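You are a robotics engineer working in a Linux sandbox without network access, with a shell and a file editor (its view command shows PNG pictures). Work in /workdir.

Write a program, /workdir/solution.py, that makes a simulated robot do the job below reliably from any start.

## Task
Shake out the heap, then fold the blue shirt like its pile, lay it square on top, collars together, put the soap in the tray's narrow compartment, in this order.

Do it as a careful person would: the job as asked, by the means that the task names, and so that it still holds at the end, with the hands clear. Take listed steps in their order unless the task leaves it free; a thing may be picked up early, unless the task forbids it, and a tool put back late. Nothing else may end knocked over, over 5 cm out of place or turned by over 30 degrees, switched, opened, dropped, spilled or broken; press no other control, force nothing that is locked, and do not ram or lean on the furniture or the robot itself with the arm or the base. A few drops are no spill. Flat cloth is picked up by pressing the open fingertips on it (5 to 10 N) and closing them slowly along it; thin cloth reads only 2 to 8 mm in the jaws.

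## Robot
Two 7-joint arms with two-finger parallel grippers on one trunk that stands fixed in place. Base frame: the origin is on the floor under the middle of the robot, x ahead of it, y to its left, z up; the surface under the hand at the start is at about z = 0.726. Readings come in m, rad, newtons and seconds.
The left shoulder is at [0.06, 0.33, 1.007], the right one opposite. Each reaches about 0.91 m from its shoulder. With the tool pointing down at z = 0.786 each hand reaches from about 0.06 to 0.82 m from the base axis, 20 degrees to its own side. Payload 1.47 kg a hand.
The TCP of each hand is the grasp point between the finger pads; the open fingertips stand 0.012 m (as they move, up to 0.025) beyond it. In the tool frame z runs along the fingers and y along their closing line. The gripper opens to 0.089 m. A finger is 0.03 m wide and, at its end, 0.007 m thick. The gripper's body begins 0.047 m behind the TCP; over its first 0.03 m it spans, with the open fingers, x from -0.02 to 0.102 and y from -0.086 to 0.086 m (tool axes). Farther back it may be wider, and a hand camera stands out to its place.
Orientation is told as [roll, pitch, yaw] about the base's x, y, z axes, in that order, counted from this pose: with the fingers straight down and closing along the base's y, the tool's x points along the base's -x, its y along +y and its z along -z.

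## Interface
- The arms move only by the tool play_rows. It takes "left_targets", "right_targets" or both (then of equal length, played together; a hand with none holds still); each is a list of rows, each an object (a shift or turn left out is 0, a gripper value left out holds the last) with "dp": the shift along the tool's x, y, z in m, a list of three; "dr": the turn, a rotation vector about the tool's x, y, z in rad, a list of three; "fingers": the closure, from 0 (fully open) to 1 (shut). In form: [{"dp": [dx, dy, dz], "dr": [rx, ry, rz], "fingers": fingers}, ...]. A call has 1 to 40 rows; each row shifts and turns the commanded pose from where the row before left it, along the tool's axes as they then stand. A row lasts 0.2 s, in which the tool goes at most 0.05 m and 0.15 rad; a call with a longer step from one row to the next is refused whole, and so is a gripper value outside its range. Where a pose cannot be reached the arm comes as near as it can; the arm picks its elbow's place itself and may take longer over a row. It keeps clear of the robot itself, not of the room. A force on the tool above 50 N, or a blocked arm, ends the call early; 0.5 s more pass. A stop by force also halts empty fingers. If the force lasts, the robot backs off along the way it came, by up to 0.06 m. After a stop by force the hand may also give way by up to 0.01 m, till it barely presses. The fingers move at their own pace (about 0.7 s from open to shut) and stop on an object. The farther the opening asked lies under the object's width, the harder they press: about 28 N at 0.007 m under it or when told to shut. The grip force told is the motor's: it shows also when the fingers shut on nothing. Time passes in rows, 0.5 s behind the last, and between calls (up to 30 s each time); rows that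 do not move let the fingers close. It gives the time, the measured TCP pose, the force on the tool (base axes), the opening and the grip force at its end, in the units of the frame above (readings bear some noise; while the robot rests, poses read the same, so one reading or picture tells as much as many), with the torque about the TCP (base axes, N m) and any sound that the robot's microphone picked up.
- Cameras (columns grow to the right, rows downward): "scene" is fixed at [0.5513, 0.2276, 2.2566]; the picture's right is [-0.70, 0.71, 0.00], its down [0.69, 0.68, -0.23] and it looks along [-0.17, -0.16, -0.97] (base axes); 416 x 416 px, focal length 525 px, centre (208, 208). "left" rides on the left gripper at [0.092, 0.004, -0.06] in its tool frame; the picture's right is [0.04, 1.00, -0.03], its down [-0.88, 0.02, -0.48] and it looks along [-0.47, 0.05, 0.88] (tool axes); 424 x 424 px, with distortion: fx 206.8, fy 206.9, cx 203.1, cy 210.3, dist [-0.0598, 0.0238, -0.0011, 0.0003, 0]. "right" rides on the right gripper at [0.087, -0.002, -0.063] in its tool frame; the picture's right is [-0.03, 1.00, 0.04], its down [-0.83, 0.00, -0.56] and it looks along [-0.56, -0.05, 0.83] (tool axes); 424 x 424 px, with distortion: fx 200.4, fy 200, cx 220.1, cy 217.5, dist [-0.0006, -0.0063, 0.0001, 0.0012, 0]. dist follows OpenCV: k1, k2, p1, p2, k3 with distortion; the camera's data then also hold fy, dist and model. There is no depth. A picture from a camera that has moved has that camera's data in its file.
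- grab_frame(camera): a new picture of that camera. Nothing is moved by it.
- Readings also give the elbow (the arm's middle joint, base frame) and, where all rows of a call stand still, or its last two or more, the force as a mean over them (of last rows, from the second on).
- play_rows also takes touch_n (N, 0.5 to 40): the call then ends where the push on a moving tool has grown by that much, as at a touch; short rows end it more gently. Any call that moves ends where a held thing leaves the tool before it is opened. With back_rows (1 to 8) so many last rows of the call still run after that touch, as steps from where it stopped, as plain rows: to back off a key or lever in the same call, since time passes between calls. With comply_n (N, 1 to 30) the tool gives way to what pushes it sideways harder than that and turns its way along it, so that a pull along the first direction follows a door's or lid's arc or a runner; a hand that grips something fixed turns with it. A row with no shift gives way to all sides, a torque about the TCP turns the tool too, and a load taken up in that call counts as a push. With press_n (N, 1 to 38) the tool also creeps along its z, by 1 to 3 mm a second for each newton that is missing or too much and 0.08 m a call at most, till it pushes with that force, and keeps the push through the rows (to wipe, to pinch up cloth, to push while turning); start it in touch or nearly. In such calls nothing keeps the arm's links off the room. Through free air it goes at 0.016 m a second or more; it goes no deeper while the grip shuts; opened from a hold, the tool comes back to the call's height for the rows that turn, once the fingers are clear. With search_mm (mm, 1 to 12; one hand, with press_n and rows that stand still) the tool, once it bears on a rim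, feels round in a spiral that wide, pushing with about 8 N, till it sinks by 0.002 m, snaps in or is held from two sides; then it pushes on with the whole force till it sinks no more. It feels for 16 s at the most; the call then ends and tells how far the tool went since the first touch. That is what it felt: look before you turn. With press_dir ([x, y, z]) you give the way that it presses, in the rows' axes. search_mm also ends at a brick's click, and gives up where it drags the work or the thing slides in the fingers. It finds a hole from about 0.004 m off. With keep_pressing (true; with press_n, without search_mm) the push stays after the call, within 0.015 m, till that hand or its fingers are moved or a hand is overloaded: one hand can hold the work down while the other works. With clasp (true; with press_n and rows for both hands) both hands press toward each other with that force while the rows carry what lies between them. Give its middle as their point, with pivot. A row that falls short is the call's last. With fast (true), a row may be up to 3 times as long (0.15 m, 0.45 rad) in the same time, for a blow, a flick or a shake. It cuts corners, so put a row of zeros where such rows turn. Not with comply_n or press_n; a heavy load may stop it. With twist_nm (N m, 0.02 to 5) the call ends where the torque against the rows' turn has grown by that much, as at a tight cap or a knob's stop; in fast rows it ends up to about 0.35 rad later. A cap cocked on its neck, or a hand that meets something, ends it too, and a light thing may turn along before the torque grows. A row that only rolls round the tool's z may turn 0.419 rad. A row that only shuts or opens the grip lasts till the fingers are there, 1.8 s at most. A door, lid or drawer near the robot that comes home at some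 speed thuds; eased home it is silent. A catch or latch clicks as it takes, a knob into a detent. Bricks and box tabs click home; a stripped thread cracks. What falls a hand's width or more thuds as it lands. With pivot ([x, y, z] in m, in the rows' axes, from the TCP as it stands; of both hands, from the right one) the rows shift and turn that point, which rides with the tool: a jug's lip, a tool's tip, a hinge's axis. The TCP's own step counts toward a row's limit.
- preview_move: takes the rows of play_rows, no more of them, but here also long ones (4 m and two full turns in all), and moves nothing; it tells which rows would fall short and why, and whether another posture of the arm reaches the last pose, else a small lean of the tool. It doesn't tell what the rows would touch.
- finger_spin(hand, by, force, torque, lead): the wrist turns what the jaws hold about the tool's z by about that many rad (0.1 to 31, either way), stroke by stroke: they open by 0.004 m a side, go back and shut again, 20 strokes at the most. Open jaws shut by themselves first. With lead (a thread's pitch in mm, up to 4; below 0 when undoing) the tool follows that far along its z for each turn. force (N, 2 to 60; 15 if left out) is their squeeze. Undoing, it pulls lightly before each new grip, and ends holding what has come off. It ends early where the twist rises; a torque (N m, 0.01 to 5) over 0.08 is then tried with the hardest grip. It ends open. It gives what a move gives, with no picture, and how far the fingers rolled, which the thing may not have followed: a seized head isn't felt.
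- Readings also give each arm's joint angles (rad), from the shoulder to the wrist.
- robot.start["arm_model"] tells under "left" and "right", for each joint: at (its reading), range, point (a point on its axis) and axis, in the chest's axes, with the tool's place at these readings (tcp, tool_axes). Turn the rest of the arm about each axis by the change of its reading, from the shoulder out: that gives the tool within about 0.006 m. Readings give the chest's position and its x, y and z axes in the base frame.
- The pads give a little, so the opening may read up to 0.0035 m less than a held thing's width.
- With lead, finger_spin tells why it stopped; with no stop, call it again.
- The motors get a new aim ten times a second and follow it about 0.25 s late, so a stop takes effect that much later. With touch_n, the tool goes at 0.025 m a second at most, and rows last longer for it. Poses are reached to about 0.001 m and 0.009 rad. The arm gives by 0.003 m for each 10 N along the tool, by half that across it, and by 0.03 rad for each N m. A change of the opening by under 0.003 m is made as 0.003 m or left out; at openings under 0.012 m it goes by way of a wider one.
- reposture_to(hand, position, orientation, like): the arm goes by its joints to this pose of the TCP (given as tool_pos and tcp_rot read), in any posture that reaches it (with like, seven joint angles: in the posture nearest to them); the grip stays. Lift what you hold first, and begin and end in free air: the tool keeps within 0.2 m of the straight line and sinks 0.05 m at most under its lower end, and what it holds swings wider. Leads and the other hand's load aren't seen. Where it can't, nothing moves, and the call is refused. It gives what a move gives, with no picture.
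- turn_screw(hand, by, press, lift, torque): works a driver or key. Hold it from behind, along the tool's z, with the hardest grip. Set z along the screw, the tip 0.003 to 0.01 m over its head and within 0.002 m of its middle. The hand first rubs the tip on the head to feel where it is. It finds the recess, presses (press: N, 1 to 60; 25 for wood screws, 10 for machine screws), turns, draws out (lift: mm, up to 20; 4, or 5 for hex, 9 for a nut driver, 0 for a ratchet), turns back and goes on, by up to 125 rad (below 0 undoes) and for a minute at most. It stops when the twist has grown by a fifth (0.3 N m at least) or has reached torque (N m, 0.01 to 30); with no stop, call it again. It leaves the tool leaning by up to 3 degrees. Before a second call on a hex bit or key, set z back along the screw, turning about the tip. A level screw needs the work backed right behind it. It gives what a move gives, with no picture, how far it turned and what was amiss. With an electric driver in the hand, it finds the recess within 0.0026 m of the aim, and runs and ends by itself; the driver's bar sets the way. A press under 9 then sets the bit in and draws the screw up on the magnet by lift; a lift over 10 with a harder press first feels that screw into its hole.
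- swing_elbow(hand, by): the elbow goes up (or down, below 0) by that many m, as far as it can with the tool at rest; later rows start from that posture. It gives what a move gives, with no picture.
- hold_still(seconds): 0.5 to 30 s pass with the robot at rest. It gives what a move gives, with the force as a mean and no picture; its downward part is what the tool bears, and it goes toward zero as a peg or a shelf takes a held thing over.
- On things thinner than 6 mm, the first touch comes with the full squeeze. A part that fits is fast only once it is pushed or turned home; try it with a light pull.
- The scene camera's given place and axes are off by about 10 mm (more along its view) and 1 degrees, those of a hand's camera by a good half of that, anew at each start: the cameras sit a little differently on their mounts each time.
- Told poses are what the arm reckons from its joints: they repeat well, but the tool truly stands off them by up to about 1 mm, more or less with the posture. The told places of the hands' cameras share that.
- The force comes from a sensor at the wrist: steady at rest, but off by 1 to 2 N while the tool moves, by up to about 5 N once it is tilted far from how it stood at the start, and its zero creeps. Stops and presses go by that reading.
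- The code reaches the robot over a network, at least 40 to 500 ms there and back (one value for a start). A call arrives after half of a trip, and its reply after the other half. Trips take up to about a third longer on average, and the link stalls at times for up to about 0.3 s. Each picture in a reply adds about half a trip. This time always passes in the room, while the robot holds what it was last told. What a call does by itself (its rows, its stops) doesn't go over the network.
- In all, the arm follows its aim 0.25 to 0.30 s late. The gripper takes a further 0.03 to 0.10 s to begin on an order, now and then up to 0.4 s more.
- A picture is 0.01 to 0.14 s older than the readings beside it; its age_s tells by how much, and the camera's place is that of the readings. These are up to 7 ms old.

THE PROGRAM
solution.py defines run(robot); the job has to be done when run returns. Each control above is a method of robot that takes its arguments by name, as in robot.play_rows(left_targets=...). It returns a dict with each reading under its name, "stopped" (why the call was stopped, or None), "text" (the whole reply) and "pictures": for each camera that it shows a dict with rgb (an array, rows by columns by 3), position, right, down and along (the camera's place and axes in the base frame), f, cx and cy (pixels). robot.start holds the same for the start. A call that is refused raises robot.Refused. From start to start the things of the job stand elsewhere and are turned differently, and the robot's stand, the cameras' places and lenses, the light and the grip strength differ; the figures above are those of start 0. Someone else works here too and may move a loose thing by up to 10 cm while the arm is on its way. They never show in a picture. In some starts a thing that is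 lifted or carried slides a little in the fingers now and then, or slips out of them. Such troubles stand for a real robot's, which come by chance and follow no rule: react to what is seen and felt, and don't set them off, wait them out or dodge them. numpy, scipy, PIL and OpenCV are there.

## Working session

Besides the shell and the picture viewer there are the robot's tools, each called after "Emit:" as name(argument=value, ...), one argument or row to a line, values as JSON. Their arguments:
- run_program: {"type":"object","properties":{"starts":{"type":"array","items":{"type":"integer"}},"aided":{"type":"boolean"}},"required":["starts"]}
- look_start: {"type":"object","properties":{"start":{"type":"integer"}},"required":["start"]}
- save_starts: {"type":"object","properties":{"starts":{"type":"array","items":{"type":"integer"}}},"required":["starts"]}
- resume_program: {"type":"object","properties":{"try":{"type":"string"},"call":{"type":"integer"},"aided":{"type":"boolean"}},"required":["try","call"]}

Start 0 reads:
t: 0.0
left_tool_pos: [0.361, 0.1516, 1.1049]
left_tcp_rot: [0.0, 0.0, 0.0]
left_wrist_force: [0.0, 0.0, 0.0]
left_torque: [0.0, 0.0, 0.0]
left_gripper_width: 0.0889
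left_finger_force: 0.1
left_joint angles: [1.066, -0.469, -0.396, 2.053, -0.176, 1.527, -2.424]
left_elbow: [0.0339, 0.4179, 1.2899]
right_tool_pos: [0.4217, -0.1925, 1.0079]
right_tcp_rot: [0.002, -0.003, -0.001]
right_wrist_force: [0.0, 0.0, 0.0]
right_torque: [0.0, 0.0, 0.0]
right_gripper_width: 0.0889
right_finger_force: 0.1
right_joint angles: [1.408, -0.515, -0.874, 2.217, -0.403, 1.293, -2.421]
right_elbow: [0.0811, -0.4501, 1.2789]
chest position: [0.0001, -0.0001, 1.007]
chest axes: [[1.0, 0.0, 0.0], [0.0, 1.0, 0.0], [0.0, 0.0, 1.0]]
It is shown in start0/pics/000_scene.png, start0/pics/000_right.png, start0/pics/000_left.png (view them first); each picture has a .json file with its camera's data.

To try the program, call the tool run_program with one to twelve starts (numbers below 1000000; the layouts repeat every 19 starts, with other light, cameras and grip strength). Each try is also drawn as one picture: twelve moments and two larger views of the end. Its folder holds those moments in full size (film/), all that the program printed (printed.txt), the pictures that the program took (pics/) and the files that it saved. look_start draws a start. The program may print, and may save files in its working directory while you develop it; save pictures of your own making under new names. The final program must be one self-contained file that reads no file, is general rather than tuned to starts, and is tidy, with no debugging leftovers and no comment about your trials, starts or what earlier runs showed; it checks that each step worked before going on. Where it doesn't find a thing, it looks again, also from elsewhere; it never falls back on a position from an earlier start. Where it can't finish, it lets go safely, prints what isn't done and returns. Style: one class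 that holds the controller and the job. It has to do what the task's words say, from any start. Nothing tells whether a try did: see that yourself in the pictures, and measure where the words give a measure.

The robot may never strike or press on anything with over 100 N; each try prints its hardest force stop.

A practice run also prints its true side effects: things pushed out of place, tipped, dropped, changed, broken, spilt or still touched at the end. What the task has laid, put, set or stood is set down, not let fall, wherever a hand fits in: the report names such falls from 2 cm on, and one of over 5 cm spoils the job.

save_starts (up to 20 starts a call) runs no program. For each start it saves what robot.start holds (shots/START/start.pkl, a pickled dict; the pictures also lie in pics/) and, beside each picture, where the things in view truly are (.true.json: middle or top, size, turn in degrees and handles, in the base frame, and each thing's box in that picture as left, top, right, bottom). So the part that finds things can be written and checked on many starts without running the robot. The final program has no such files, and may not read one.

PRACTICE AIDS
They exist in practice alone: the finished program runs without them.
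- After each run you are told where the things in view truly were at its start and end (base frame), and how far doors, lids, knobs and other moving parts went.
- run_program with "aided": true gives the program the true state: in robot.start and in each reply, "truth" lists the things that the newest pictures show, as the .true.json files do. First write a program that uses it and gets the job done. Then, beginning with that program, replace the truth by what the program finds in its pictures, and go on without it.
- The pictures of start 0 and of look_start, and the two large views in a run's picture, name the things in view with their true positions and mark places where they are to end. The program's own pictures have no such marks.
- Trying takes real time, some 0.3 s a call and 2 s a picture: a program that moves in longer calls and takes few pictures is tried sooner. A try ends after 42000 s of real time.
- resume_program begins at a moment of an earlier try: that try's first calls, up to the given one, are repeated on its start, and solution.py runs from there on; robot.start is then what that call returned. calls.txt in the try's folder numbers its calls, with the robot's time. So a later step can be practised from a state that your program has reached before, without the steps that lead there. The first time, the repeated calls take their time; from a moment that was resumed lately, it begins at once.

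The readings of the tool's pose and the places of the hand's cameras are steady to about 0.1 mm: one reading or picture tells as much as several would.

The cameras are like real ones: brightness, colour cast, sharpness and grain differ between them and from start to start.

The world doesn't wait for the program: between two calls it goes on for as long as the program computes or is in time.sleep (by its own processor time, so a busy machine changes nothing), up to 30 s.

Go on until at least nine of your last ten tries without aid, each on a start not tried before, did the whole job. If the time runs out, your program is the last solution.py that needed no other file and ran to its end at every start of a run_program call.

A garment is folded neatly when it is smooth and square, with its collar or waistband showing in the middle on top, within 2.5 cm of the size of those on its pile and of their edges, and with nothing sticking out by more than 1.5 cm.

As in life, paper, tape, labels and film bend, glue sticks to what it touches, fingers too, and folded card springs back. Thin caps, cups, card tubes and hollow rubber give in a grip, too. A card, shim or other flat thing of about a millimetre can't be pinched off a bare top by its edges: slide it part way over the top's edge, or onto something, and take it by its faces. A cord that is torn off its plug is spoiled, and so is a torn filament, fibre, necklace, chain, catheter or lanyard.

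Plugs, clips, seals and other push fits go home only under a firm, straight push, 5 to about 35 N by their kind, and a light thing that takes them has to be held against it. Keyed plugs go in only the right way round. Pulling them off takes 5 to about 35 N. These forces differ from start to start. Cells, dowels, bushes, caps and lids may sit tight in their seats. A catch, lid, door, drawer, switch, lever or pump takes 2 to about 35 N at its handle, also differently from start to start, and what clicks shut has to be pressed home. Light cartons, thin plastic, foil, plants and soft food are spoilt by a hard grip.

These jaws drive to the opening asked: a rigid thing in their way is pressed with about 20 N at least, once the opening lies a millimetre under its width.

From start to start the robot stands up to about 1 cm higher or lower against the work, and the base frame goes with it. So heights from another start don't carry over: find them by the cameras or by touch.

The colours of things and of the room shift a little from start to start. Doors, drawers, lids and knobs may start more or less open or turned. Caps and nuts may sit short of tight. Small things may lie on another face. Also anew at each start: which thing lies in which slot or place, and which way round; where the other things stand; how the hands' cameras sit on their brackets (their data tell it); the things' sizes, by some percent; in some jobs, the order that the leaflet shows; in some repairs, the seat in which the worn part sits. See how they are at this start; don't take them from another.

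```bash
cd /workdir && ls -laR . | head -50 && cat start0/pics/*.json; nproc; free -g; python3 -V; pip list 2>/dev/null
```

```text
.:
total 16
drwxr-xr-x  4 agent agent 4096 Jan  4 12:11 .
drwxr-xr-x 22 root  root  4096 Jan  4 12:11 ..
drwxr-xr-x  2 agent agent 4096 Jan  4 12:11 pics
drwxr-xr-x  3 agent agent 4096 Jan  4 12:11 start0

./pics:
total 8
drwxr-xr-x 2 agent agent 4096 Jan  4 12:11 .
drwxr-xr-x 4 agent agent 4096 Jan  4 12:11 ..

./start0:
total 12
drwxr-xr-x 3 agent agent 4096 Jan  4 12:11 .
drwxr-xr-x 4 agent agent 4096 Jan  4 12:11 ..
drwxr-xr-x 2 agent agent 4096 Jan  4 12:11 pics

./start0/pics:
total 772
drwxr-xr-x 2 agent agent   4096 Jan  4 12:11 .
drwxr-xr-x 3 agent agent   4096 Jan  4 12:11 ..
-rw-r--r-- 1 agent agent    277 Jan  1  1970 000_left.json
-rw-r--r-- 1 agent agent 240280 Jan  1  1970 000_left.png
-rw-r--r-- 1 agent agent    279 Jan  1  1970 000_right.json
-rw-r--r-- 1 agent agent 271326 Jan  1  1970 000_right.png
-rw-r--r-- 1 agent agent    196 Jan  1  1970 000_scene.json
-rw-r--r-- 1 agent agent 251298 Jan  1  1970 000_scene.png
{"position": [0.2693, 0.1558, 1.1645], "right": [-0.0442, 0.9985, 0.0304], "down": [0.8777, 0.0242, 0.4786], "along": [0.4772, 0.0478, -0.8774], "f": 206.8, "cx": 203.1, "cy": 210.3, "fy": 206.9, "dist": [-0.0598, 0.0238, -0.0011, 0.0003, 0], "model": "radial", "age_s": 0.116}{"position": [0.3347, -0.1957, 1.0701], "right": [0.0285, 0.9989, -0.0389], "down": [0.8271, -0.0018, 0.562], "along": [0.5614, -0.0482, -0.8262], "f": 200.4, "cx": 220.1, "cy": 217.5, "fy": 200.0, "dist": [-0.0006, -0.0063, 0.0001, 0.0012, 0], "model": "radial", "age_s": 0.113}{"position": [0.5513, 0.2276, 2.2566], "right": [-0.7022, 0.712, 0.0], "down": [0.6926, 0.6831, -0.2318], "along": [-0.165, -0.1628, -0.9728], "f": 525.0, "cx": 208.0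, "cy": 208.0, "age_s": 0.106}2
               total        used        free      shared  buff/cache   available
Mem:               3           0           3           0           0           3
Swap:              0           0           0
Python 3.13.15
```

View /workdir/start0/pics/000_scene.png

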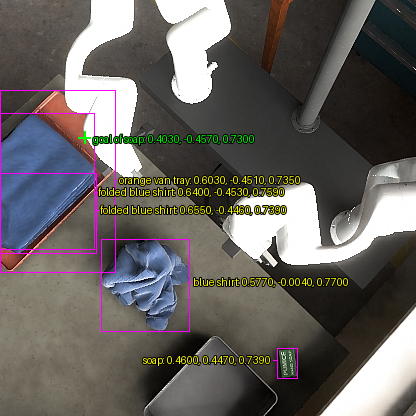

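View /workdir/start0/pics/000_right.png

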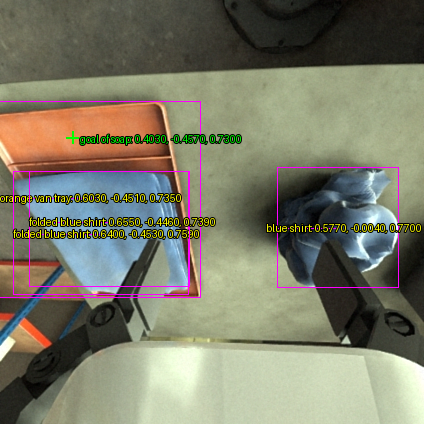

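View /workdir/start0/pics/000_left.png

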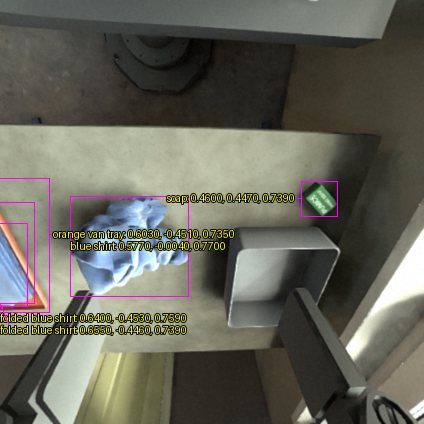

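Emit:
save_starts(
  starts=[0,1,2,3,4,5,6,7,8,9,10,11,12,13,14,15,16,17,18,19],
)

```text
shots/0: start.pkl, pics/000_scene.true.json, pics/000_right.true.json, pics/000_left.true.json
shots/1: start.pkl, pics/000_scene.true.json, pics/000_right.true.json, pics/000_left.true.json
shots/2: start.pkl, pics/000_scene.true.json, pics/000_right.true.json, pics/000_left.true.json
shots/3: start.pkl, pics/000_scene.true.json, pics/000_right.true.json, pics/000_left.true.json
shots/4: start.pkl, pics/000_scene.true.json, pics/000_right.true.json, pics/000_left.true.json
shots/5: start.pkl, pics/000_scene.true.json, pics/000_right.true.json, pics/000_left.true.json
shots/6: start.pkl, pics/000_scene.true.json, pics/000_right.true.json, pics/000_left.true.json
shots/7: start.pkl, pics/000_scene.true.json, pics/000_right.true.json, pics/000_left.true.json
shots/8: start.pkl, pics/000_scene.true.json, pics/000_right.true.json, pics/000_left.true.json
shots/9: start.pkl, pics/000_scene.true.json, pics/000_right.true.json, pics/000_left.true.json
shots/10: start.pkl, pics/000_scene.true.json, pics/000_right.true.json, pics/000_left.true.json
shots/11: start.pkl, pics/000_scene.true.json, pics/000_right.true.json, pics/000_left.true.json
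shots/12: start.pkl, pics/000_scene.true.json, pics/000_right.true.json, pics/000_left.true.json
shots/13: start.pkl, pics/000_scene.true.json, pics/000_right.true.json, pics/000_left.true.json
shots/14: start.pkl, pics/000_scene.true.json, pics/000_right.true.json, pics/000_left.true.json
shots/15: start.pkl, pics/000_scene.true.json, pics/000_right.true.json, pics/000_left.true.json
shots/16: start.pkl, pics/000_scene.true.json, pics/000_right.true.json, pics/000_left.true.json
shots/17: start.pkl, pics/000_scene.true.json, pics/000_right.true.json, pics/000_left.true.json
shots/18: start.pkl, pics/000_scene.true.json, pics/000_right.true.json, pics/000_left.true.json
shots/19: start.pkl, pics/000_scene.true.json, pics/000_right.true.json, pics/000_left.true.json
```

```bash
cd /workdir; python3 -c "
import numpy, scipy, cv2, PIL
print(numpy.__version__, scipy.__version__, cv2.__version__, PIL.__version__)
import importlib
for m in ['matplotlib','mujoco','torch','sklearn','skimage','numba']:
    try:
        importlib.import_module(m); print(m,'ok')
    except Exception as e: print(m,'no')
"; which gcc g++ cc; df -h /workdir
```

```text
2.3.5 1.16.1 4.12.0 12.3.0
matplotlib no
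mujoco ok
torch no
sklearn no
skimage no
numba no
Filesystem      Size  Used Avail Use% Mounted on
/dev/vda        252G  1.4G   80G   2% /which: no gcc in (/usr/local/sbin:/usr/local/bin:/usr/sbin:/usr/bin:/sbin:/bin)
which: no g++ in (/usr/local/sbin:/usr/local/bin:/usr/sbin:/usr/bin:/sbin:/bin)
which: no cc in (/usr/local/sbin:/usr/local/bin:/usr/sbin:/usr/bin:/sbin:/bin)
```

```bash
cd /workdir && ls -R shots/0; cat shots/0/pics/000_scene.true.json; echo; cat shots/0/pics/000_left.true.json; echo; python3 -c "
import pickle
d=pickle.load(open('shots/0/start.pkl','rb'))
for k,v in d.items():
    if k!='pictures': print(k,repr(v))
for k,v in d['pictures'].items():
    print(k,{a:(b if a!='rgb' else b.shape) for a,b in v.items()})
"
mkdir -p dbg; python3 -c "
import cv2,numpy as np
for cam in ['scene','left','right']:
    ims=[cv2.imread(f'shots/{i}/pics/000_{cam}.png') for i in range(20)]
    ims=[cv2.resize(im,(400,400)) for im in ims]
    for i,im in enumerate(ims): cv2.putText(im,str(i),(5,25),0,0.9,(0,255,255),2)
    cv2.imwrite(f'dbg/all_{cam}.png',np.vstack([np.hstack(ims[r*5:r*5+5]) for r in range(4)]))
"
```

```text
shots/0:
pics
start.pkl

shots/0/pics:
000_left.json
000_left.png
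000_left.true.json
000_right.json
000_right.png
000_right.true.json
000_scene.json
000_scene.png
000_scene.true.json
{"time_s": 0.0, "things": [{"name": "blue shirt", "centre": [0.577, -0.004, 0.77], "corners": [[0.468, 0.066, 0.736], [0.514, -0.08, 0.788], [0.667, -0.074, 0.729], [0.642, 0.141, 0.733]], "top_z": 0.87, "own_corners": [[0.67, 0.004, 0.729], [0.567, -0.022, 0.728], [0.657, 0.121, 0.738], [0.646, -0.063, 0.727]], "lies_open": 0.12, "neck": [0.468, 0.027, 0.73], "box": [101, 239, 189, 331]}, {"name": "soap", "centre": [0.46, 0.447, 0.739], "size": [0.073, 0.044, 0.026], "yaw": -130.0, "tilt": 0, "foot_top_z": [0.726, 0.752], "box": [277, 348, 297, 378]}, {"name": "tray's narrow compartment", "top": [0.403, -0.457, 0.73], "size": [0.307, 0.077], "yaw": -88.0}, {"name": "orange van tray", "centre": [0.603, -0.451, 0.735], "size": [0.317, 0.485, 0.018], "yaw": -88.0, "tilt": 0, "foot_top_z": [0.726, 0.744], "box": [0, 90, 115, 272]}, {"name": "folded blue shirt", "centre": [0.64, -0.453, 0.759], "size": [0.286, 0.372, 0.02], "yaw": -87.0, "tilt": 0, "foot_top_z": [0.75, 0.769], "box": [0, 113, 94, 249]}, {"name": "folded blue shirt", "centre": [0.655, -0.446, 0.739], "size": [0.286, 0.372, 0.02], "yaw": -89.0, "tilt": 0, "foot_top_z": [0.726, 0.752], "box": [0, 173, 96, 253]}]}
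{"time_s": 0.0, "things": [{"name": "blue shirt", "centre": [0.577, -0.004, 0.77], "corners": [[0.468, 0.066, 0.736], [0.514, -0.08, 0.788], [0.667, -0.074, 0.729], [0.642, 0.141, 0.733]], "top_z": 0.87, "own_corners": [[0.67, 0.004, 0.729], [0.567, -0.022, 0.728], [0.657, 0.121, 0.738], [0.646, -0.063, 0.727]], "lies_open": 0.12, "neck": [0.468, 0.027, 0.73], "box": [70, 196, 188, 296]}, {"name": "soap", "centre": [0.46, 0.447, 0.739], "size": [0.073, 0.044, 0.026], "yaw": -130.0, "tilt": 0, "foot_top_z": [0.726, 0.752], "box": [301, 181, 337, 216]}, {"name": "tray's narrow compartment", "top": [0.403, -0.457, 0.73], "size": [0.307, 0.077], "yaw": -88.0}, {"name": "orange van tray", "centre": [0.603, -0.451, 0.735], "size": [0.317, 0.485, 0.018], "yaw": -88.0, "tilt": 0, "foot_top_z": [0.726, 0.744], "box": [-18, 178, 49, 312]}, {"name": "folded blue shirt", "centre": [0.64, -0.453, 0.759], "size": [0.286, 0.372, 0.02], "yaw": -87.0, "tilt": 0, "foot_top_z": [0.75, 0.769], "box": [-18, 223, 27, 306]}, {"name": "folded blue shirt", "centre": [0.655, -0.446, 0.739], "size": [0.286, 0.372, 0.02], "yaw": -89.0, "tilt": 0, "foot_top_z": [0.726, 0.752], "box": [-18, 202, 34, 303]}]}
stopped None
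text 't: 0.0\nleft_tool_pos: [0.361, 0.1516, 1.1049]\nleft_tcp_rot: [0.0, 0.0, 0.0]\nleft_wrist_force: [0.0, 0.0, 0.0]\nleft_torque: [0.0, 0.0, 0.0]\nleft_gripper_width: 0.0889\nleft_finger_force: 0.1\nleft_joint angles: [1.066, -0.469, -0.396, 2.053, -0.176, 1.527, -2.424]\nleft_elbow: [0.0339, 0.4179, 1.2899]\nright_tool_pos: [0.4217, -0.1925, 1.0079]\nright_tcp_rot: [0.002, -0.003, -0.001]\nright_wrist_force: [0.0, 0.0, 0.0]\nright_torque: [0.0, 0.0, 0.0]\nright_gripper_width: 0.0889\nright_finger_force: 0.1\nright_joint angles: [1.408, -0.515, -0.874, 2.217, -0.403, 1.293, -2.421]\nright_elbow: [0.0811, -0.4501, 1.2789]\nchest position: [0.0001, -0.0001, 1.007]\nchest axes: [[1.0, 0.0, 0.0], [0.0, 1.0, 0.0], [0.0, 0.0, 1.0]]'
t 0.0
left_tool_pos [0.361, 0.1516, 1.1049]
left_tcp_rot [0.0, 0.0, 0.0]
left_wrist_force [0.0, 0.0, 0.0]
left_torque [0.0, 0.0, 0.0]
left_gripper_width 0.0889
left_finger_force 0.1
left_joint angles [1.066, -0.469, -0.396, 2.053, -0.176, 1.527, -2.424]
left_elbow [0.0339, 0.4179, 1.2899]
right_tool_pos [0.4217, -0.1925, 1.0079]
right_tcp_rot [0.002, -0.003, -0.001]
right_wrist_force [0.0, 0.0, 0.0]
right_torque [0.0, 0.0, 0.0]
right_gripper_width 0.0889
right_finger_force 0.1
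right_joint angles [1.408, -0.515, -0.874, 2.217, -0.403, 1.293, -2.421]
right_elbow [0.0811, -0.4501, 1.2789]
chest position [0.0001, -0.0001, 1.007]
chest axes [[1.0, 0.0, 0.0], [0.0, 1.0, 0.0], [0.0, 0.0, 1.0]]
arm_model {'left': {'at': [1.06605, -0.46984, -0.39636, 2.05251, -0.17575, 1.52751, -2.42496], 'range': [[-3.05433, 3.05433], [-2.02458, 2.05949], [-3.05433, 3.05433], [-0.05236, 3.15905], [-3.05433, 3.05433], [-1.65806, 3.10669], [-3.05433, 3.05433]], 'point': [[0.06, 0.33, 0.0], [0.06, 0.33, 0.0], [-0.0042, 0.4461, 0.2613], [0.0345, 0.4181, 0.2832], [0.3039, 0.2014, 0.3447], [0.3039, 0.2014, 0.3447], [0.3612, 0.1515, 0.2477]], 'axis': [[0.0, 0.0, -1.0], [0.8753, 0.4837, 0.0], [0.219, -0.3963, -0.8916], [0.641, 0.7474, -0.1748], [-0.7534, 0.6562, 0.0431], [0.6568, 0.7541, 0.0], [-0.0001, 0.0001, 1.0]], 'slides': [False, False, False, False, False, False, False], 'tcp': [0.3612, 0.1515, 0.0979], 'tool_axes': [[-1.0, -0.0001, -0.0001], [-0.0001, 1.0, -0.0001], [0.0001, -0.0001, -1.0]]}, 'right': {'at': [1.40918, -0.5154, -0.87389, 2.21587, -0.40404, 1.29381, -2.42095], 'range': [[-3.05433, 3.05433], [-2.02458, 2.05949], [-3.05433, 3.05433], [-0.05236, 3.15905], [-3.05433, 3.05433], [-1.65806, 3.10669], [-3.05433, 3.05433]], 'point': [[0.06, -0.33, 0.0], [0.06, -0.33, 0.0], [0.0368, -0.4725, 0.2549], [0.0812, -0.4501, 0.2715], [0.3638, -0.243, 0.2476], [0.3638, -0.243, 0.2476], [0.4213, -0.1928, 0.1508]], 'axis': [[0.0, 0.0, 1.0], [-0.987, 0.161, 0.0], [-0.0793, -0.4864, 0.8701], [-0.526, 0.7619, 0.378], [0.7243, 0.6342, -0.2704], [-0.6589, 0.7523, -0.0006], [0.0028, 0.0017, -1.0]], 'slides': [False, False, False, False, False, False, False], 'tcp': [0.4217, -0.1926, 0.001], 'tool_axes': [[-1.0, 0.0014, -0.0028], [0.0014, 1.0, 0.0017], [0.0028, 0.0017, -1.0]]}}
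scene {'position': array([0.5513, 0.2276, 2.2566]), 'right': array([-0.7022,  0.712 ,  0.    ]), 'down': array([ 0.6926,  0.6831, -0.2318]), 'along': array([-0.165 , -0.1628, -0.9728]), 'f': 525.0, 'cx': 208.0, 'cy': 208.0, 'age_s': 0.106, 'rgb': (416, 416, 3)}
right {'position': array([ 0.3347, -0.1957,  1.0701]), 'right': array([ 0.0285,  0.9989, -0.0389]), 'down': array([ 0.8271, -0.0018,  0.562 ]), 'along': array([ 0.5614, -0.0482, -0.8262]), 'f': 200.4, 'cx': 220.1, 'cy': 217.5, 'fy': 200.0, 'dist': array([-0.0006, -0.0063,  0.0001,  0.0012,  0.    ]), 'model': 'radial', 'age_s': 0.113, 'rgb': (424, 424, 3)}
left {'position': array([0.2693, 0.1558, 1.1645]), 'right': array([-0.0442,  0.9985,  0.0304]), 'down': array([0.8777, 0.0242, 0.4786]), 'along': array([ 0.4772,  0.0478, -0.8774]), 'f': 206.8, 'cx': 203.1, 'cy': 210.3, 'fy': 206.9, 'dist': array([-0.0598,  0.0238, -0.0011,  0.0003,  0.    ]), 'model': 'radial', 'age_s': 0.116, 'rgb': (424, 424, 3)}
```

View /workdir/dbg/all_scene.png

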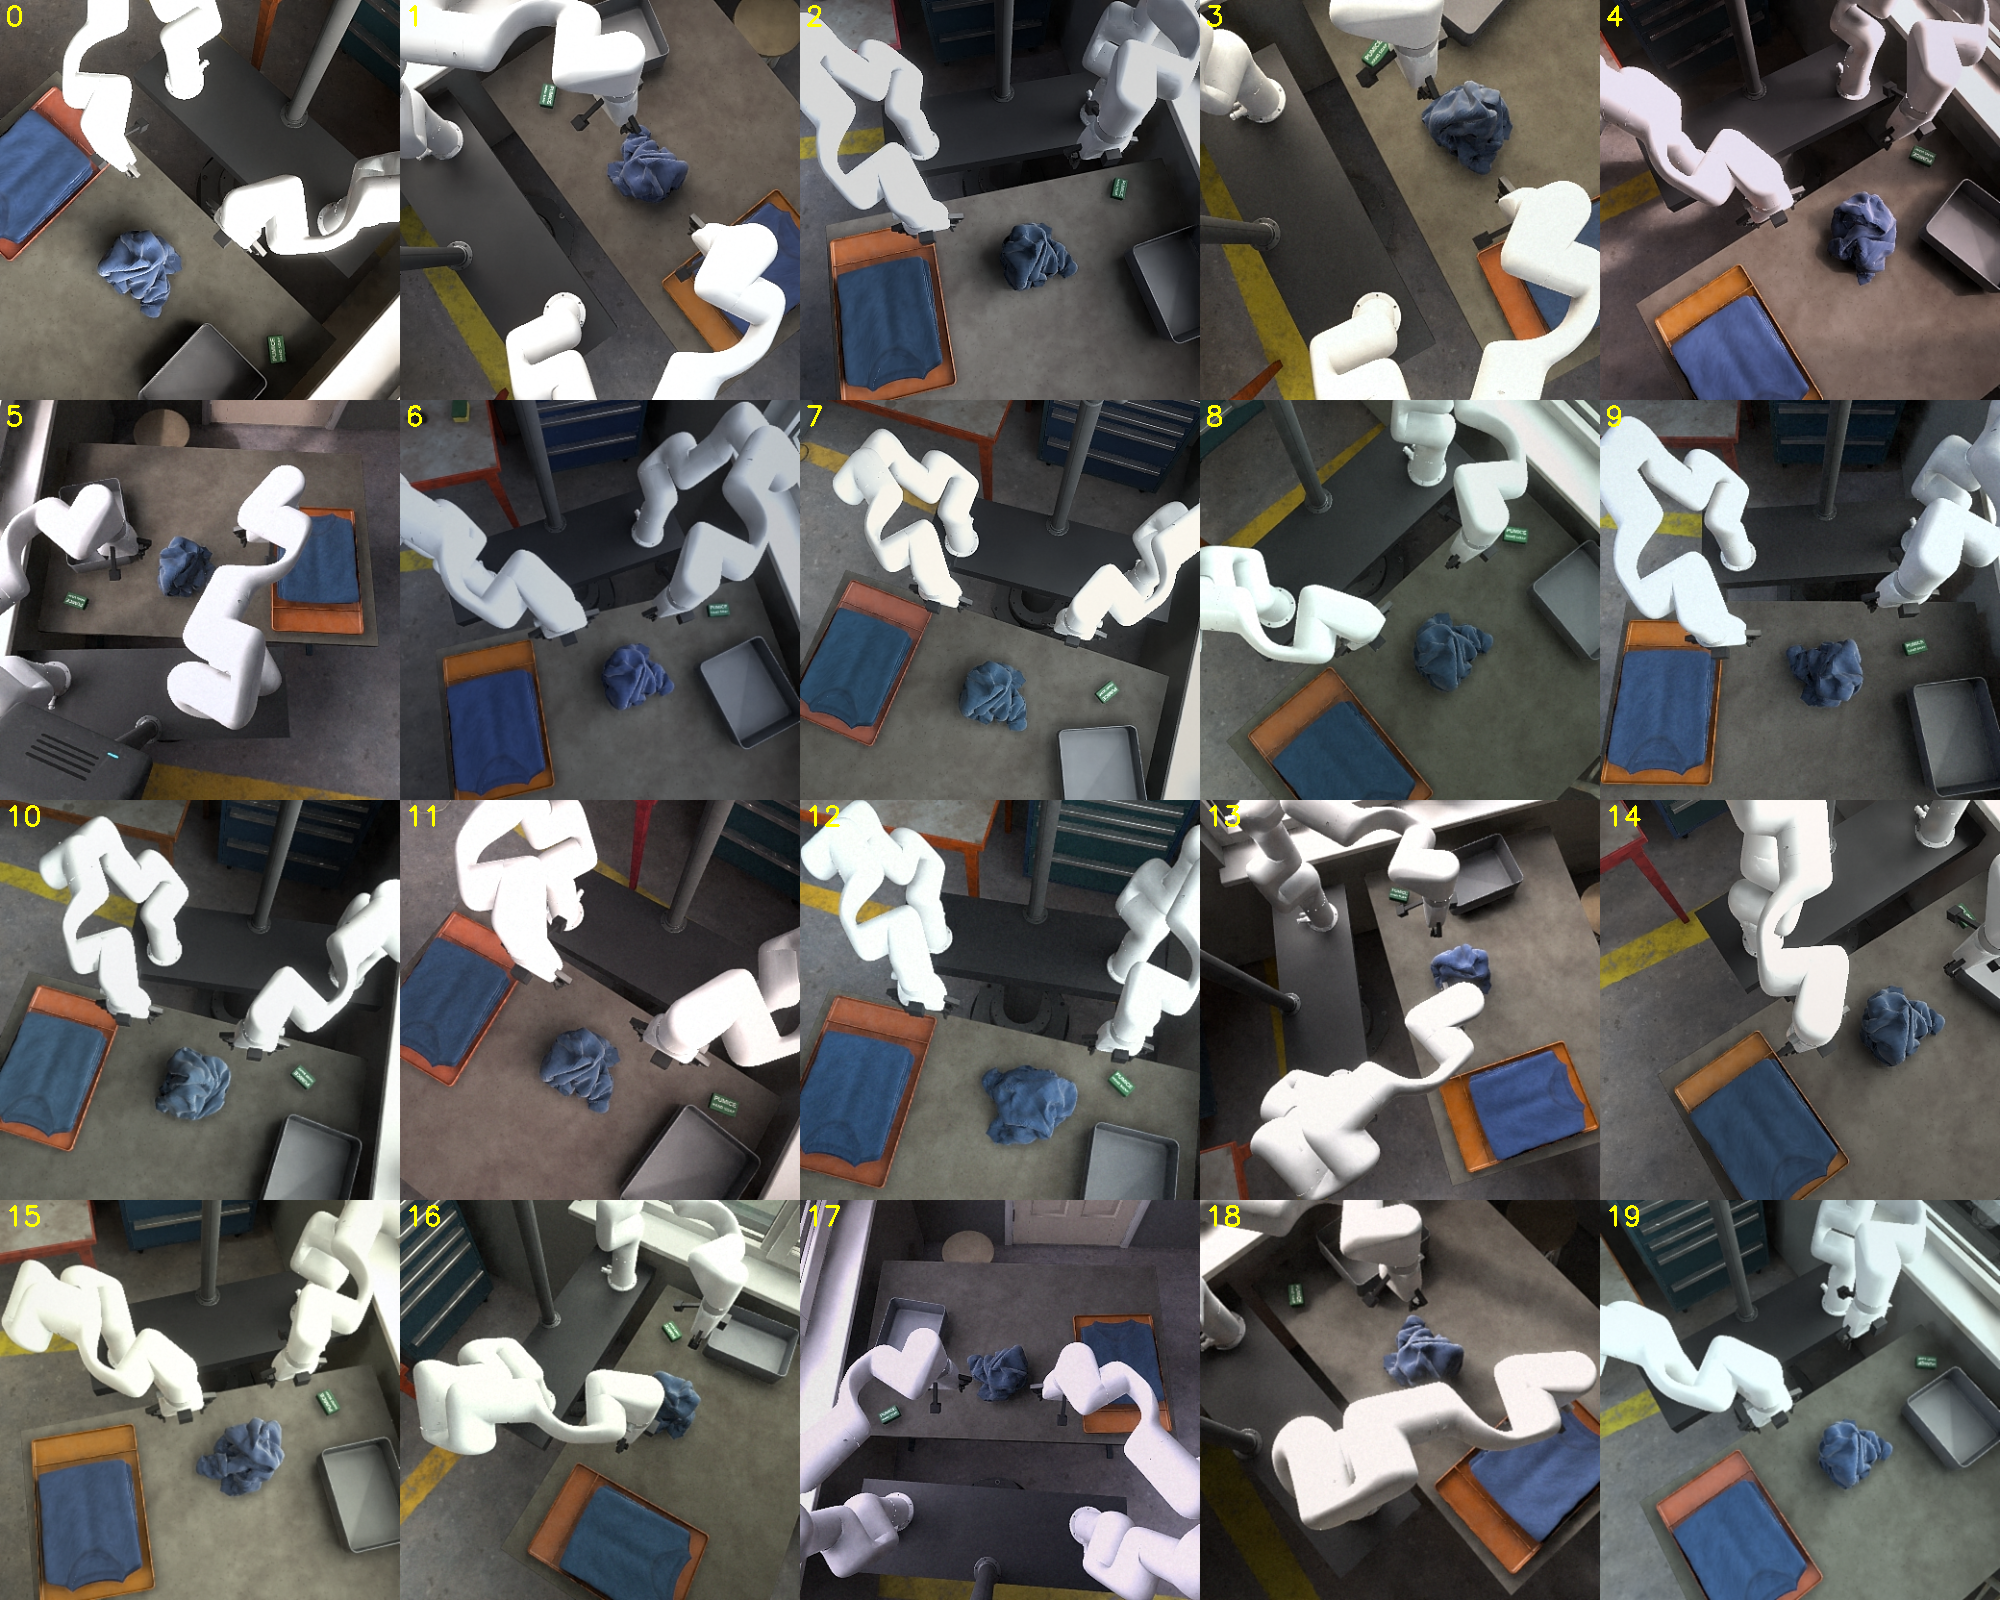

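```bash
cd /workdir && cat > dbg/tab.py <<'E'
import json,glob,pickle
for i in range(20):
    th={}
    for c in ['scene','left','right']:
        for t in json.load(open(f'shots/{i}/pics/000_{c}.true.json'))['things']:
            t.pop('box',None)
            th[t['name']+str(t.get('centre',''))]=t
    print('---',i, pickle.load(open(f'shots/{i}/start.pkl','rb'))['pictures']['scene']['position'])
    for t in th.values():
        if t['name']=='blue shirt': print('  shirt',t['centre'],t['top_z'],t['lies_open'],t['neck'])
        else: print('  ',t['name'][:14],t.get('centre',t.get('top')),t['size'],t['yaw'],t.get('foot_top_z'))
E
python3 dbg/tab.py
cat > dbg/util.py <<'E'
import numpy as np, cv2, json, pickle
def project(p,P):
    P=np.asarray(P,float)-np.asarray(p['position'])
    z=P@np.asarray(p['along']); x=P@np.asarray(p['right'])/z; y=P@np.asarray(p['down'])/z
    if 'dist' in p:
        k1,k2,p1,p2,k3=p['dist']; r=x*x+y*y; g=1+k1*r+k2*r*r+k3*r**3
        bad=r>2.6
        x,y=x*g+2*p1*x*y+p2*(r+2*x*x), y*g+p1*(r+2*y*y)+2*p2*x*y
        x=np.where(bad,1e3,x)
    x=np.where(z<=0,1e3,x)
    return np.stack([p['cx']+p['f']*x,p['cy']+p.get('fy',p['f'])*y],-1)
def top(p,z,x0=0.15,x1=1.35,y0=-0.8,y1=0.8,res=0.002):
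    xs=np.arange(x1,x0,-res); ys=np.arange(y1,y0,-res)
    X,Y=np.meshgrid(xs,ys,indexing='ij')
    uv=project(p,np.stack([X,Y,np.full_like(X,z)],-1)).astype(np.float32)
    return cv2.remap(p['rgb'],uv[...,0]-.5,uv[...,1]-.5,cv2.INTER_CUBIC)
def grid(im,x0=0.15,x1=1.35,y0=-0.8,y1=0.8,res=0.002):
    im=im.copy()
    for x in np.arange(np.ceil(x0*10)/10,x1,0.1):
        r=int((x1-x)/res); cv2.putText(im,'%.1f'%x,(0,r),0,0.4,(255,255,0))
        for y in np.arange(np.ceil(y0*10)/10,y1,0.1):
            c=int((y1-y)/res); cv2.circle(im,(c,r),1,(255,255,0),-1)
    for y in np.arange(np.ceil(y0*10)/10,y1,0.1):
        cv2.putText(im,'%.1f'%y,(int((y1-y)/res)-10,12),0,0.4,(255,255,0))
    return im
def loadpic(path):
    p=json.load(open(path.replace('.png','.json'))); p['rgb']=cv2.imread(path)[...,::-1].copy(); return p
E
cd dbg; python3 -c "
from util import *
ims=[]
for i in [5,17,2,15]:
    p=pickle.load(open(f'../shots/{i}/start.pkl','rb'))['pictures']['scene']
    ims.append(grid(top(p,0.73)))
cv2.imwrite('t.png',np.vstack([np.hstack(ims[:2]),np.hstack(ims[2:])])[...,::-1])
"
```

```text
--- 0 [0.5513 0.2276 2.2566]
  shirt [0.577, -0.004, 0.77] 0.87 0.12 [0.468, 0.027, 0.73]
   soap [0.46, 0.447, 0.739] [0.073, 0.044, 0.026] -130.0 [0.726, 0.752]
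   tray's narrow  [0.403, -0.457, 0.73] [0.307, 0.077] -88.0 None
   orange van tra [0.603, -0.451, 0.735] [0.317, 0.485, 0.018] -88.0 [0.726, 0.744]
   folded blue sh [0.64, -0.453, 0.759] [0.286, 0.372, 0.02] -87.0 [0.75, 0.769]
   folded blue sh [0.655, -0.446, 0.739] [0.286, 0.372, 0.02] -89.0 [0.726, 0.752]
--- 1 [ 0.2401 -0.218   1.9412]
  shirt [0.522, -0.132, 0.781] 0.882 0.12 [0.413, -0.102, 0.742]
   soap [0.41, 0.254, 0.751] [0.07, 0.042, 0.027] -136.0 [0.737, 0.764]
   tray's narrow  [0.395, -0.578, 0.741] [0.299, 0.075] -88.0 None
   folded blue sh [0.625, -0.573, 0.771] [0.286, 0.372, 0.02] -87.0 [0.761, 0.78]
   orange van tra [0.589, -0.57, 0.746] [0.308, 0.472, 0.017] -88.0 [0.737, 0.755]
   folded blue sh [0.641, -0.566, 0.75] [0.286, 0.372, 0.02] -89.0 [0.738, 0.763]
--- 2 [ 0.664  -0.1649  1.8668]
  shirt [0.536, -0.031, 0.771] 0.872 0.12 [0.426, -0.002, 0.732]
   soap [0.358, 0.327, 0.74] [0.072, 0.043, 0.025] -27.0 [0.727, 0.753]
   tray's narrow  [0.394, -0.504, 0.732] [0.325, 0.082] -88.0 None
   folded blue sh [0.646, -0.5, 0.761] [0.286, 0.372, 0.02] -87.0 [0.751, 0.771]
   orange van tra [0.606, -0.498, 0.737] [0.335, 0.513, 0.019] -88.0 [0.727, 0.746]
   folded blue sh [0.663, -0.494, 0.741] [0.286, 0.372, 0.02] -90.0 [0.728, 0.753]
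--- 3 [ 0.2023 -0.2099  1.8876]
  shirt [0.514, 0.001, 0.783] 0.923 0.12 [0.627, -0.021, 0.744]
   soap [0.395, 0.294, 0.752] [0.079, 0.047, 0.025] 25.0 [0.74, 0.765]
   tray's narrow  [0.394, -0.463, 0.744] [0.289, 0.073] -94.0 None
   folded blue sh [0.617, -0.48, 0.773] [0.286, 0.372, 0.02] -92.0 [0.763, 0.783]
   orange van tra [0.583, -0.474, 0.748] [0.298, 0.457, 0.017] -94.0 [0.74, 0.757]
   folded blue sh [0.634, -0.479, 0.753] [0.286, 0.372, 0.02] -95.0 [0.74, 0.765]
--- 4 [ 0.6481 -0.2115  1.91  ]
  shirt [0.555, 0.064, 0.777] 0.859 0.13 [0.679, -0.003, 0.745]
   soap [0.422, 0.392, 0.749] [0.08, 0.048, 0.024] -145.0 [0.737, 0.761]
   tray's narrow  [0.502, -0.479, 0.741] [0.302, 0.076] -85.0 None
--- 5 [ 0.0164 -0.1643  1.9281]
  shirt [0.443, -0.12, 0.773] 0.873 0.12 [0.55, -0.158, 0.733]
   soap [0.338, 0.272, 0.743] [0.074, 0.044, 0.028] 71.0 [0.729, 0.757]
   tray's narrow  [0.255, -0.593, 0.733] [0.313, 0.079] -93.0 None
   washing basket [0.623, 0.207, 0.771] [0.323, 0.227, 0.084] 11.0 [0.729, 0.813]
   folded blue sh [0.496, -0.611, 0.762] [0.286, 0.372, 0.02] -92.0 [0.753, 0.772]
   folded blue sh [0.513, -0.607, 0.742] [0.286, 0.372, 0.02] -95.0 [0.729, 0.755]
   orange van tra [0.458, -0.605, 0.738] [0.323, 0.494, 0.018] -93.0 [0.729, 0.747]
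--- 6 [ 0.5517 -0.0561  1.9015]
  shirt [0.556, 0.061, 0.773] 0.873 0.12 [0.451, 0.105, 0.733]
   soap [0.441, 0.458, 0.742] [0.074, 0.044, 0.027] 74.0 [0.729, 0.756]
   tray's narrow  [0.33, -0.384, 0.733] [0.306, 0.077] -98.0 None
--- 7 [ 0.6763 -0.0065  2.2182]
  shirt [0.572, -0.072, 0.775] 0.876 0.12 [0.465, -0.034, 0.736]
   soap [0.458, 0.304, 0.745] [0.071, 0.043, 0.028] -36.0 [0.731, 0.759]
   tray's narrow  [0.369, -0.515, 0.735] [0.314, 0.079] -96.0 None
--- 8 [ 0.4484 -0.2234  2.2838]
  shirt [0.528, -0.054, 0.782] 0.883 0.12 [0.419, -0.02, 0.743]
   soap [0.417, 0.375, 0.751] [0.074, 0.045, 0.026] 38.0 [0.738, 0.764]
   tray's narrow  [0.343, -0.49, 0.742] [0.308, 0.077] -94.0 None
--- 9 [ 0.601  -0.1693  1.861 ]
  shirt [0.495, -0.041, 0.777] 0.878 0.12 [0.601, -0.08, 0.738]
   soap [0.439, 0.245, 0.748] [0.07, 0.042, 0.028] 100.0 [0.734, 0.761]
   tray's narrow  [0.334, -0.543, 0.738] [0.31, 0.078] -95.0 None
   folded blue sh [0.572, -0.569, 0.767] [0.286, 0.372, 0.02] -94.0 [0.757, 0.777]
   orange van tra [0.535, -0.562, 0.743] [0.32, 0.49, 0.018] -95.0 [0.734, 0.752]
   folded blue sh [0.589, -0.567, 0.747] [0.286, 0.372, 0.02] -97.0 [0.734, 0.759]
--- 10 [ 0.7577 -0.1109  2.1937]
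  shirt [0.528, -0.152, 0.781] 0.904 0.12 [0.613, -0.263, 0.744]
   soap [0.453, 0.197, 0.75] [0.071, 0.043, 0.027] -128.0 [0.737, 0.764]
   tray's narrow  [0.325, -0.591, 0.741] [0.306, 0.077] -98.0 None
   folded blue sh [0.559, -0.628, 0.77] [0.286, 0.372, 0.02] -97.0 [0.76, 0.78]
   orange van tra [0.523, -0.619, 0.746] [0.316, 0.484, 0.018] -98.0 [0.737, 0.754]
--- 11 [0.5182 0.0922 1.9122]
  shirt [0.473, -0.025, 0.783] 0.884 0.12 [0.366, 0.012, 0.743]
   soap [0.353, 0.402, 0.752] [0.077, 0.046, 0.025] 99.0 [0.739, 0.764]
   tray's narrow  [0.282, -0.492, 0.743] [0.309, 0.078] -88.0 None
--- 12 [0.8721 0.0082 2.1279]
  shirt [0.559, 0.079, 0.761] 0.839 0.15 [0.691, 0.027, 0.732]
   soap [0.461, 0.34, 0.742] [0.072, 0.043, 0.027] 52.0 [0.728, 0.756]
   tray's narrow  [0.382, -0.425, 0.732] [0.33, 0.083] -94.0 None
   washing basket [0.759, 0.367, 0.77] [0.31, 0.232, 0.083] -4.0 [0.728, 0.811]
   folded blue sh [0.636, -0.446, 0.762] [0.286, 0.372, 0.02] -93.0 [0.752, 0.772]
   orange van tra [0.596, -0.44, 0.738] [0.34, 0.521, 0.019] -94.0 [0.728, 0.747]
   folded blue sh [0.654, -0.442, 0.741] [0.286, 0.372, 0.02] -95.0 [0.729, 0.754]
--- 13 [ 0.2952 -0.2764  1.9392]
  shirt [0.547, 0.013, 0.775] 0.875 0.12 [0.659, -0.005, 0.735]
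   soap [0.373, 0.371, 0.745] [0.073, 0.044, 0.028] -24.0 [0.731, 0.759]
   tray's narrow  [0.466, -0.513, 0.735] [0.305, 0.077] -81.0 None
   washing basket [0.68, 0.39, 0.776] [0.284, 0.217, 0.09] 14.0 [0.731, 0.821]
--- 14 [ 0.4877 -0.4554  1.9096]
  shirt [0.502, -0.161, 0.765] 0.866 0.12 [0.393, -0.127, 0.726]
   soap [0.339, 0.229, 0.734] [0.071, 0.042, 0.025] -178.0 [0.721, 0.746]
   tray's narrow  [0.33, -0.64, 0.725] [0.288, 0.073] -88.0 None
   washing basket [0.579, 0.245, 0.761] [0.289, 0.248, 0.079] 16.0 [0.721, 0.8]
   folded blue sh [0.552, -0.637, 0.755] [0.286, 0.372, 0.02] -87.0 [0.745, 0.764]
   orange van tra [0.518, -0.634, 0.73] [0.298, 0.456, 0.017] -88.0 [0.721, 0.738]
   folded blue sh [0.567, -0.628, 0.734] [0.286, 0.372, 0.02] -89.0 [0.722, 0.747]
--- 15 [ 0.7585 -0.2505  2.1737]
  shirt [0.498, -0.016, 0.764] 0.859 0.13 [0.613, -0.063, 0.728]
   soap [0.388, 0.294, 0.738] [0.078, 0.047, 0.028] -168.0 [0.724, 0.752]
   tray's narrow  [0.341, -0.521, 0.728] [0.323, 0.081] -94.0 None
--- 16 [ 0.4507 -0.5712  1.861 ]
  shirt [0.472, -0.103, 0.774] 0.875 0.12 [0.581, -0.136, 0.735]
   soap [0.359, 0.197, 0.743] [0.08, 0.048, 0.025] 148.0 [0.73, 0.756]
   tray's narrow  [0.341, -0.603, 0.735] [0.311, 0.078] -89.0 None
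   washing basket [0.648, 0.281, 0.771] [0.302, 0.222, 0.081] 3.0 [0.73, 0.811]
   folded blue sh [0.582, -0.605, 0.764] [0.286, 0.372, 0.02] -88.0 [0.754, 0.774]
   orange van tra [0.544, -0.601, 0.74] [0.322, 0.492, 0.018] -89.0 [0.73, 0.749]
   folded blue sh [0.597, -0.598, 0.744] [0.286, 0.372, 0.02] -91.0 [0.731, 0.756]
--- 17 [ 0.1281 -0.0337  1.91  ]
  shirt [0.595, -0.005, 0.765] 0.865 0.12 [0.484, 0.023, 0.725]
   soap [0.401, 0.412, 0.735] [0.072, 0.043, 0.028] -56.0 [0.721, 0.749]
   tray's narrow  [0.438, -0.48, 0.725] [0.314, 0.079] -85.0 None
   washing basket [0.706, 0.37, 0.76] [0.315, 0.23, 0.078] -6.0 [0.721, 0.799]
--- 18 [ 0.1329 -0.3968  1.9444]
  shirt [0.457, -0.157, 0.773] 0.873 0.12 [0.349, -0.123, 0.733]
   soap [0.298, 0.275, 0.742] [0.07, 0.042, 0.027] -123.0 [0.729, 0.756]
   tray's narrow  [0.266, -0.607, 0.733] [0.313, 0.079] -90.0 None
   folded blue sh [0.507, -0.61, 0.762] [0.286, 0.372, 0.02] -88.0 [0.753, 0.772]
   folded blue sh [0.523, -0.603, 0.742] [0.286, 0.372, 0.02] -91.0 [0.729, 0.755]
   orange van tra [0.469, -0.606, 0.738] [0.323, 0.494, 0.018] -90.0 [0.729, 0.747]
   washing basket [0.597, 0.243, 0.77] [0.291, 0.231, 0.083] -3.0 [0.729, 0.812]
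--- 19 [ 0.6766 -0.2572  1.8815]
  shirt [0.577, -0.004, 0.77] 0.87 0.12 [0.468, 0.027, 0.73]
   soap [0.46, 0.447, 0.739] [0.073, 0.044, 0.026] -130.0 [0.726, 0.752]
   tray's narrow  [0.403, -0.457, 0.73] [0.307, 0.077] -88.0 None
```

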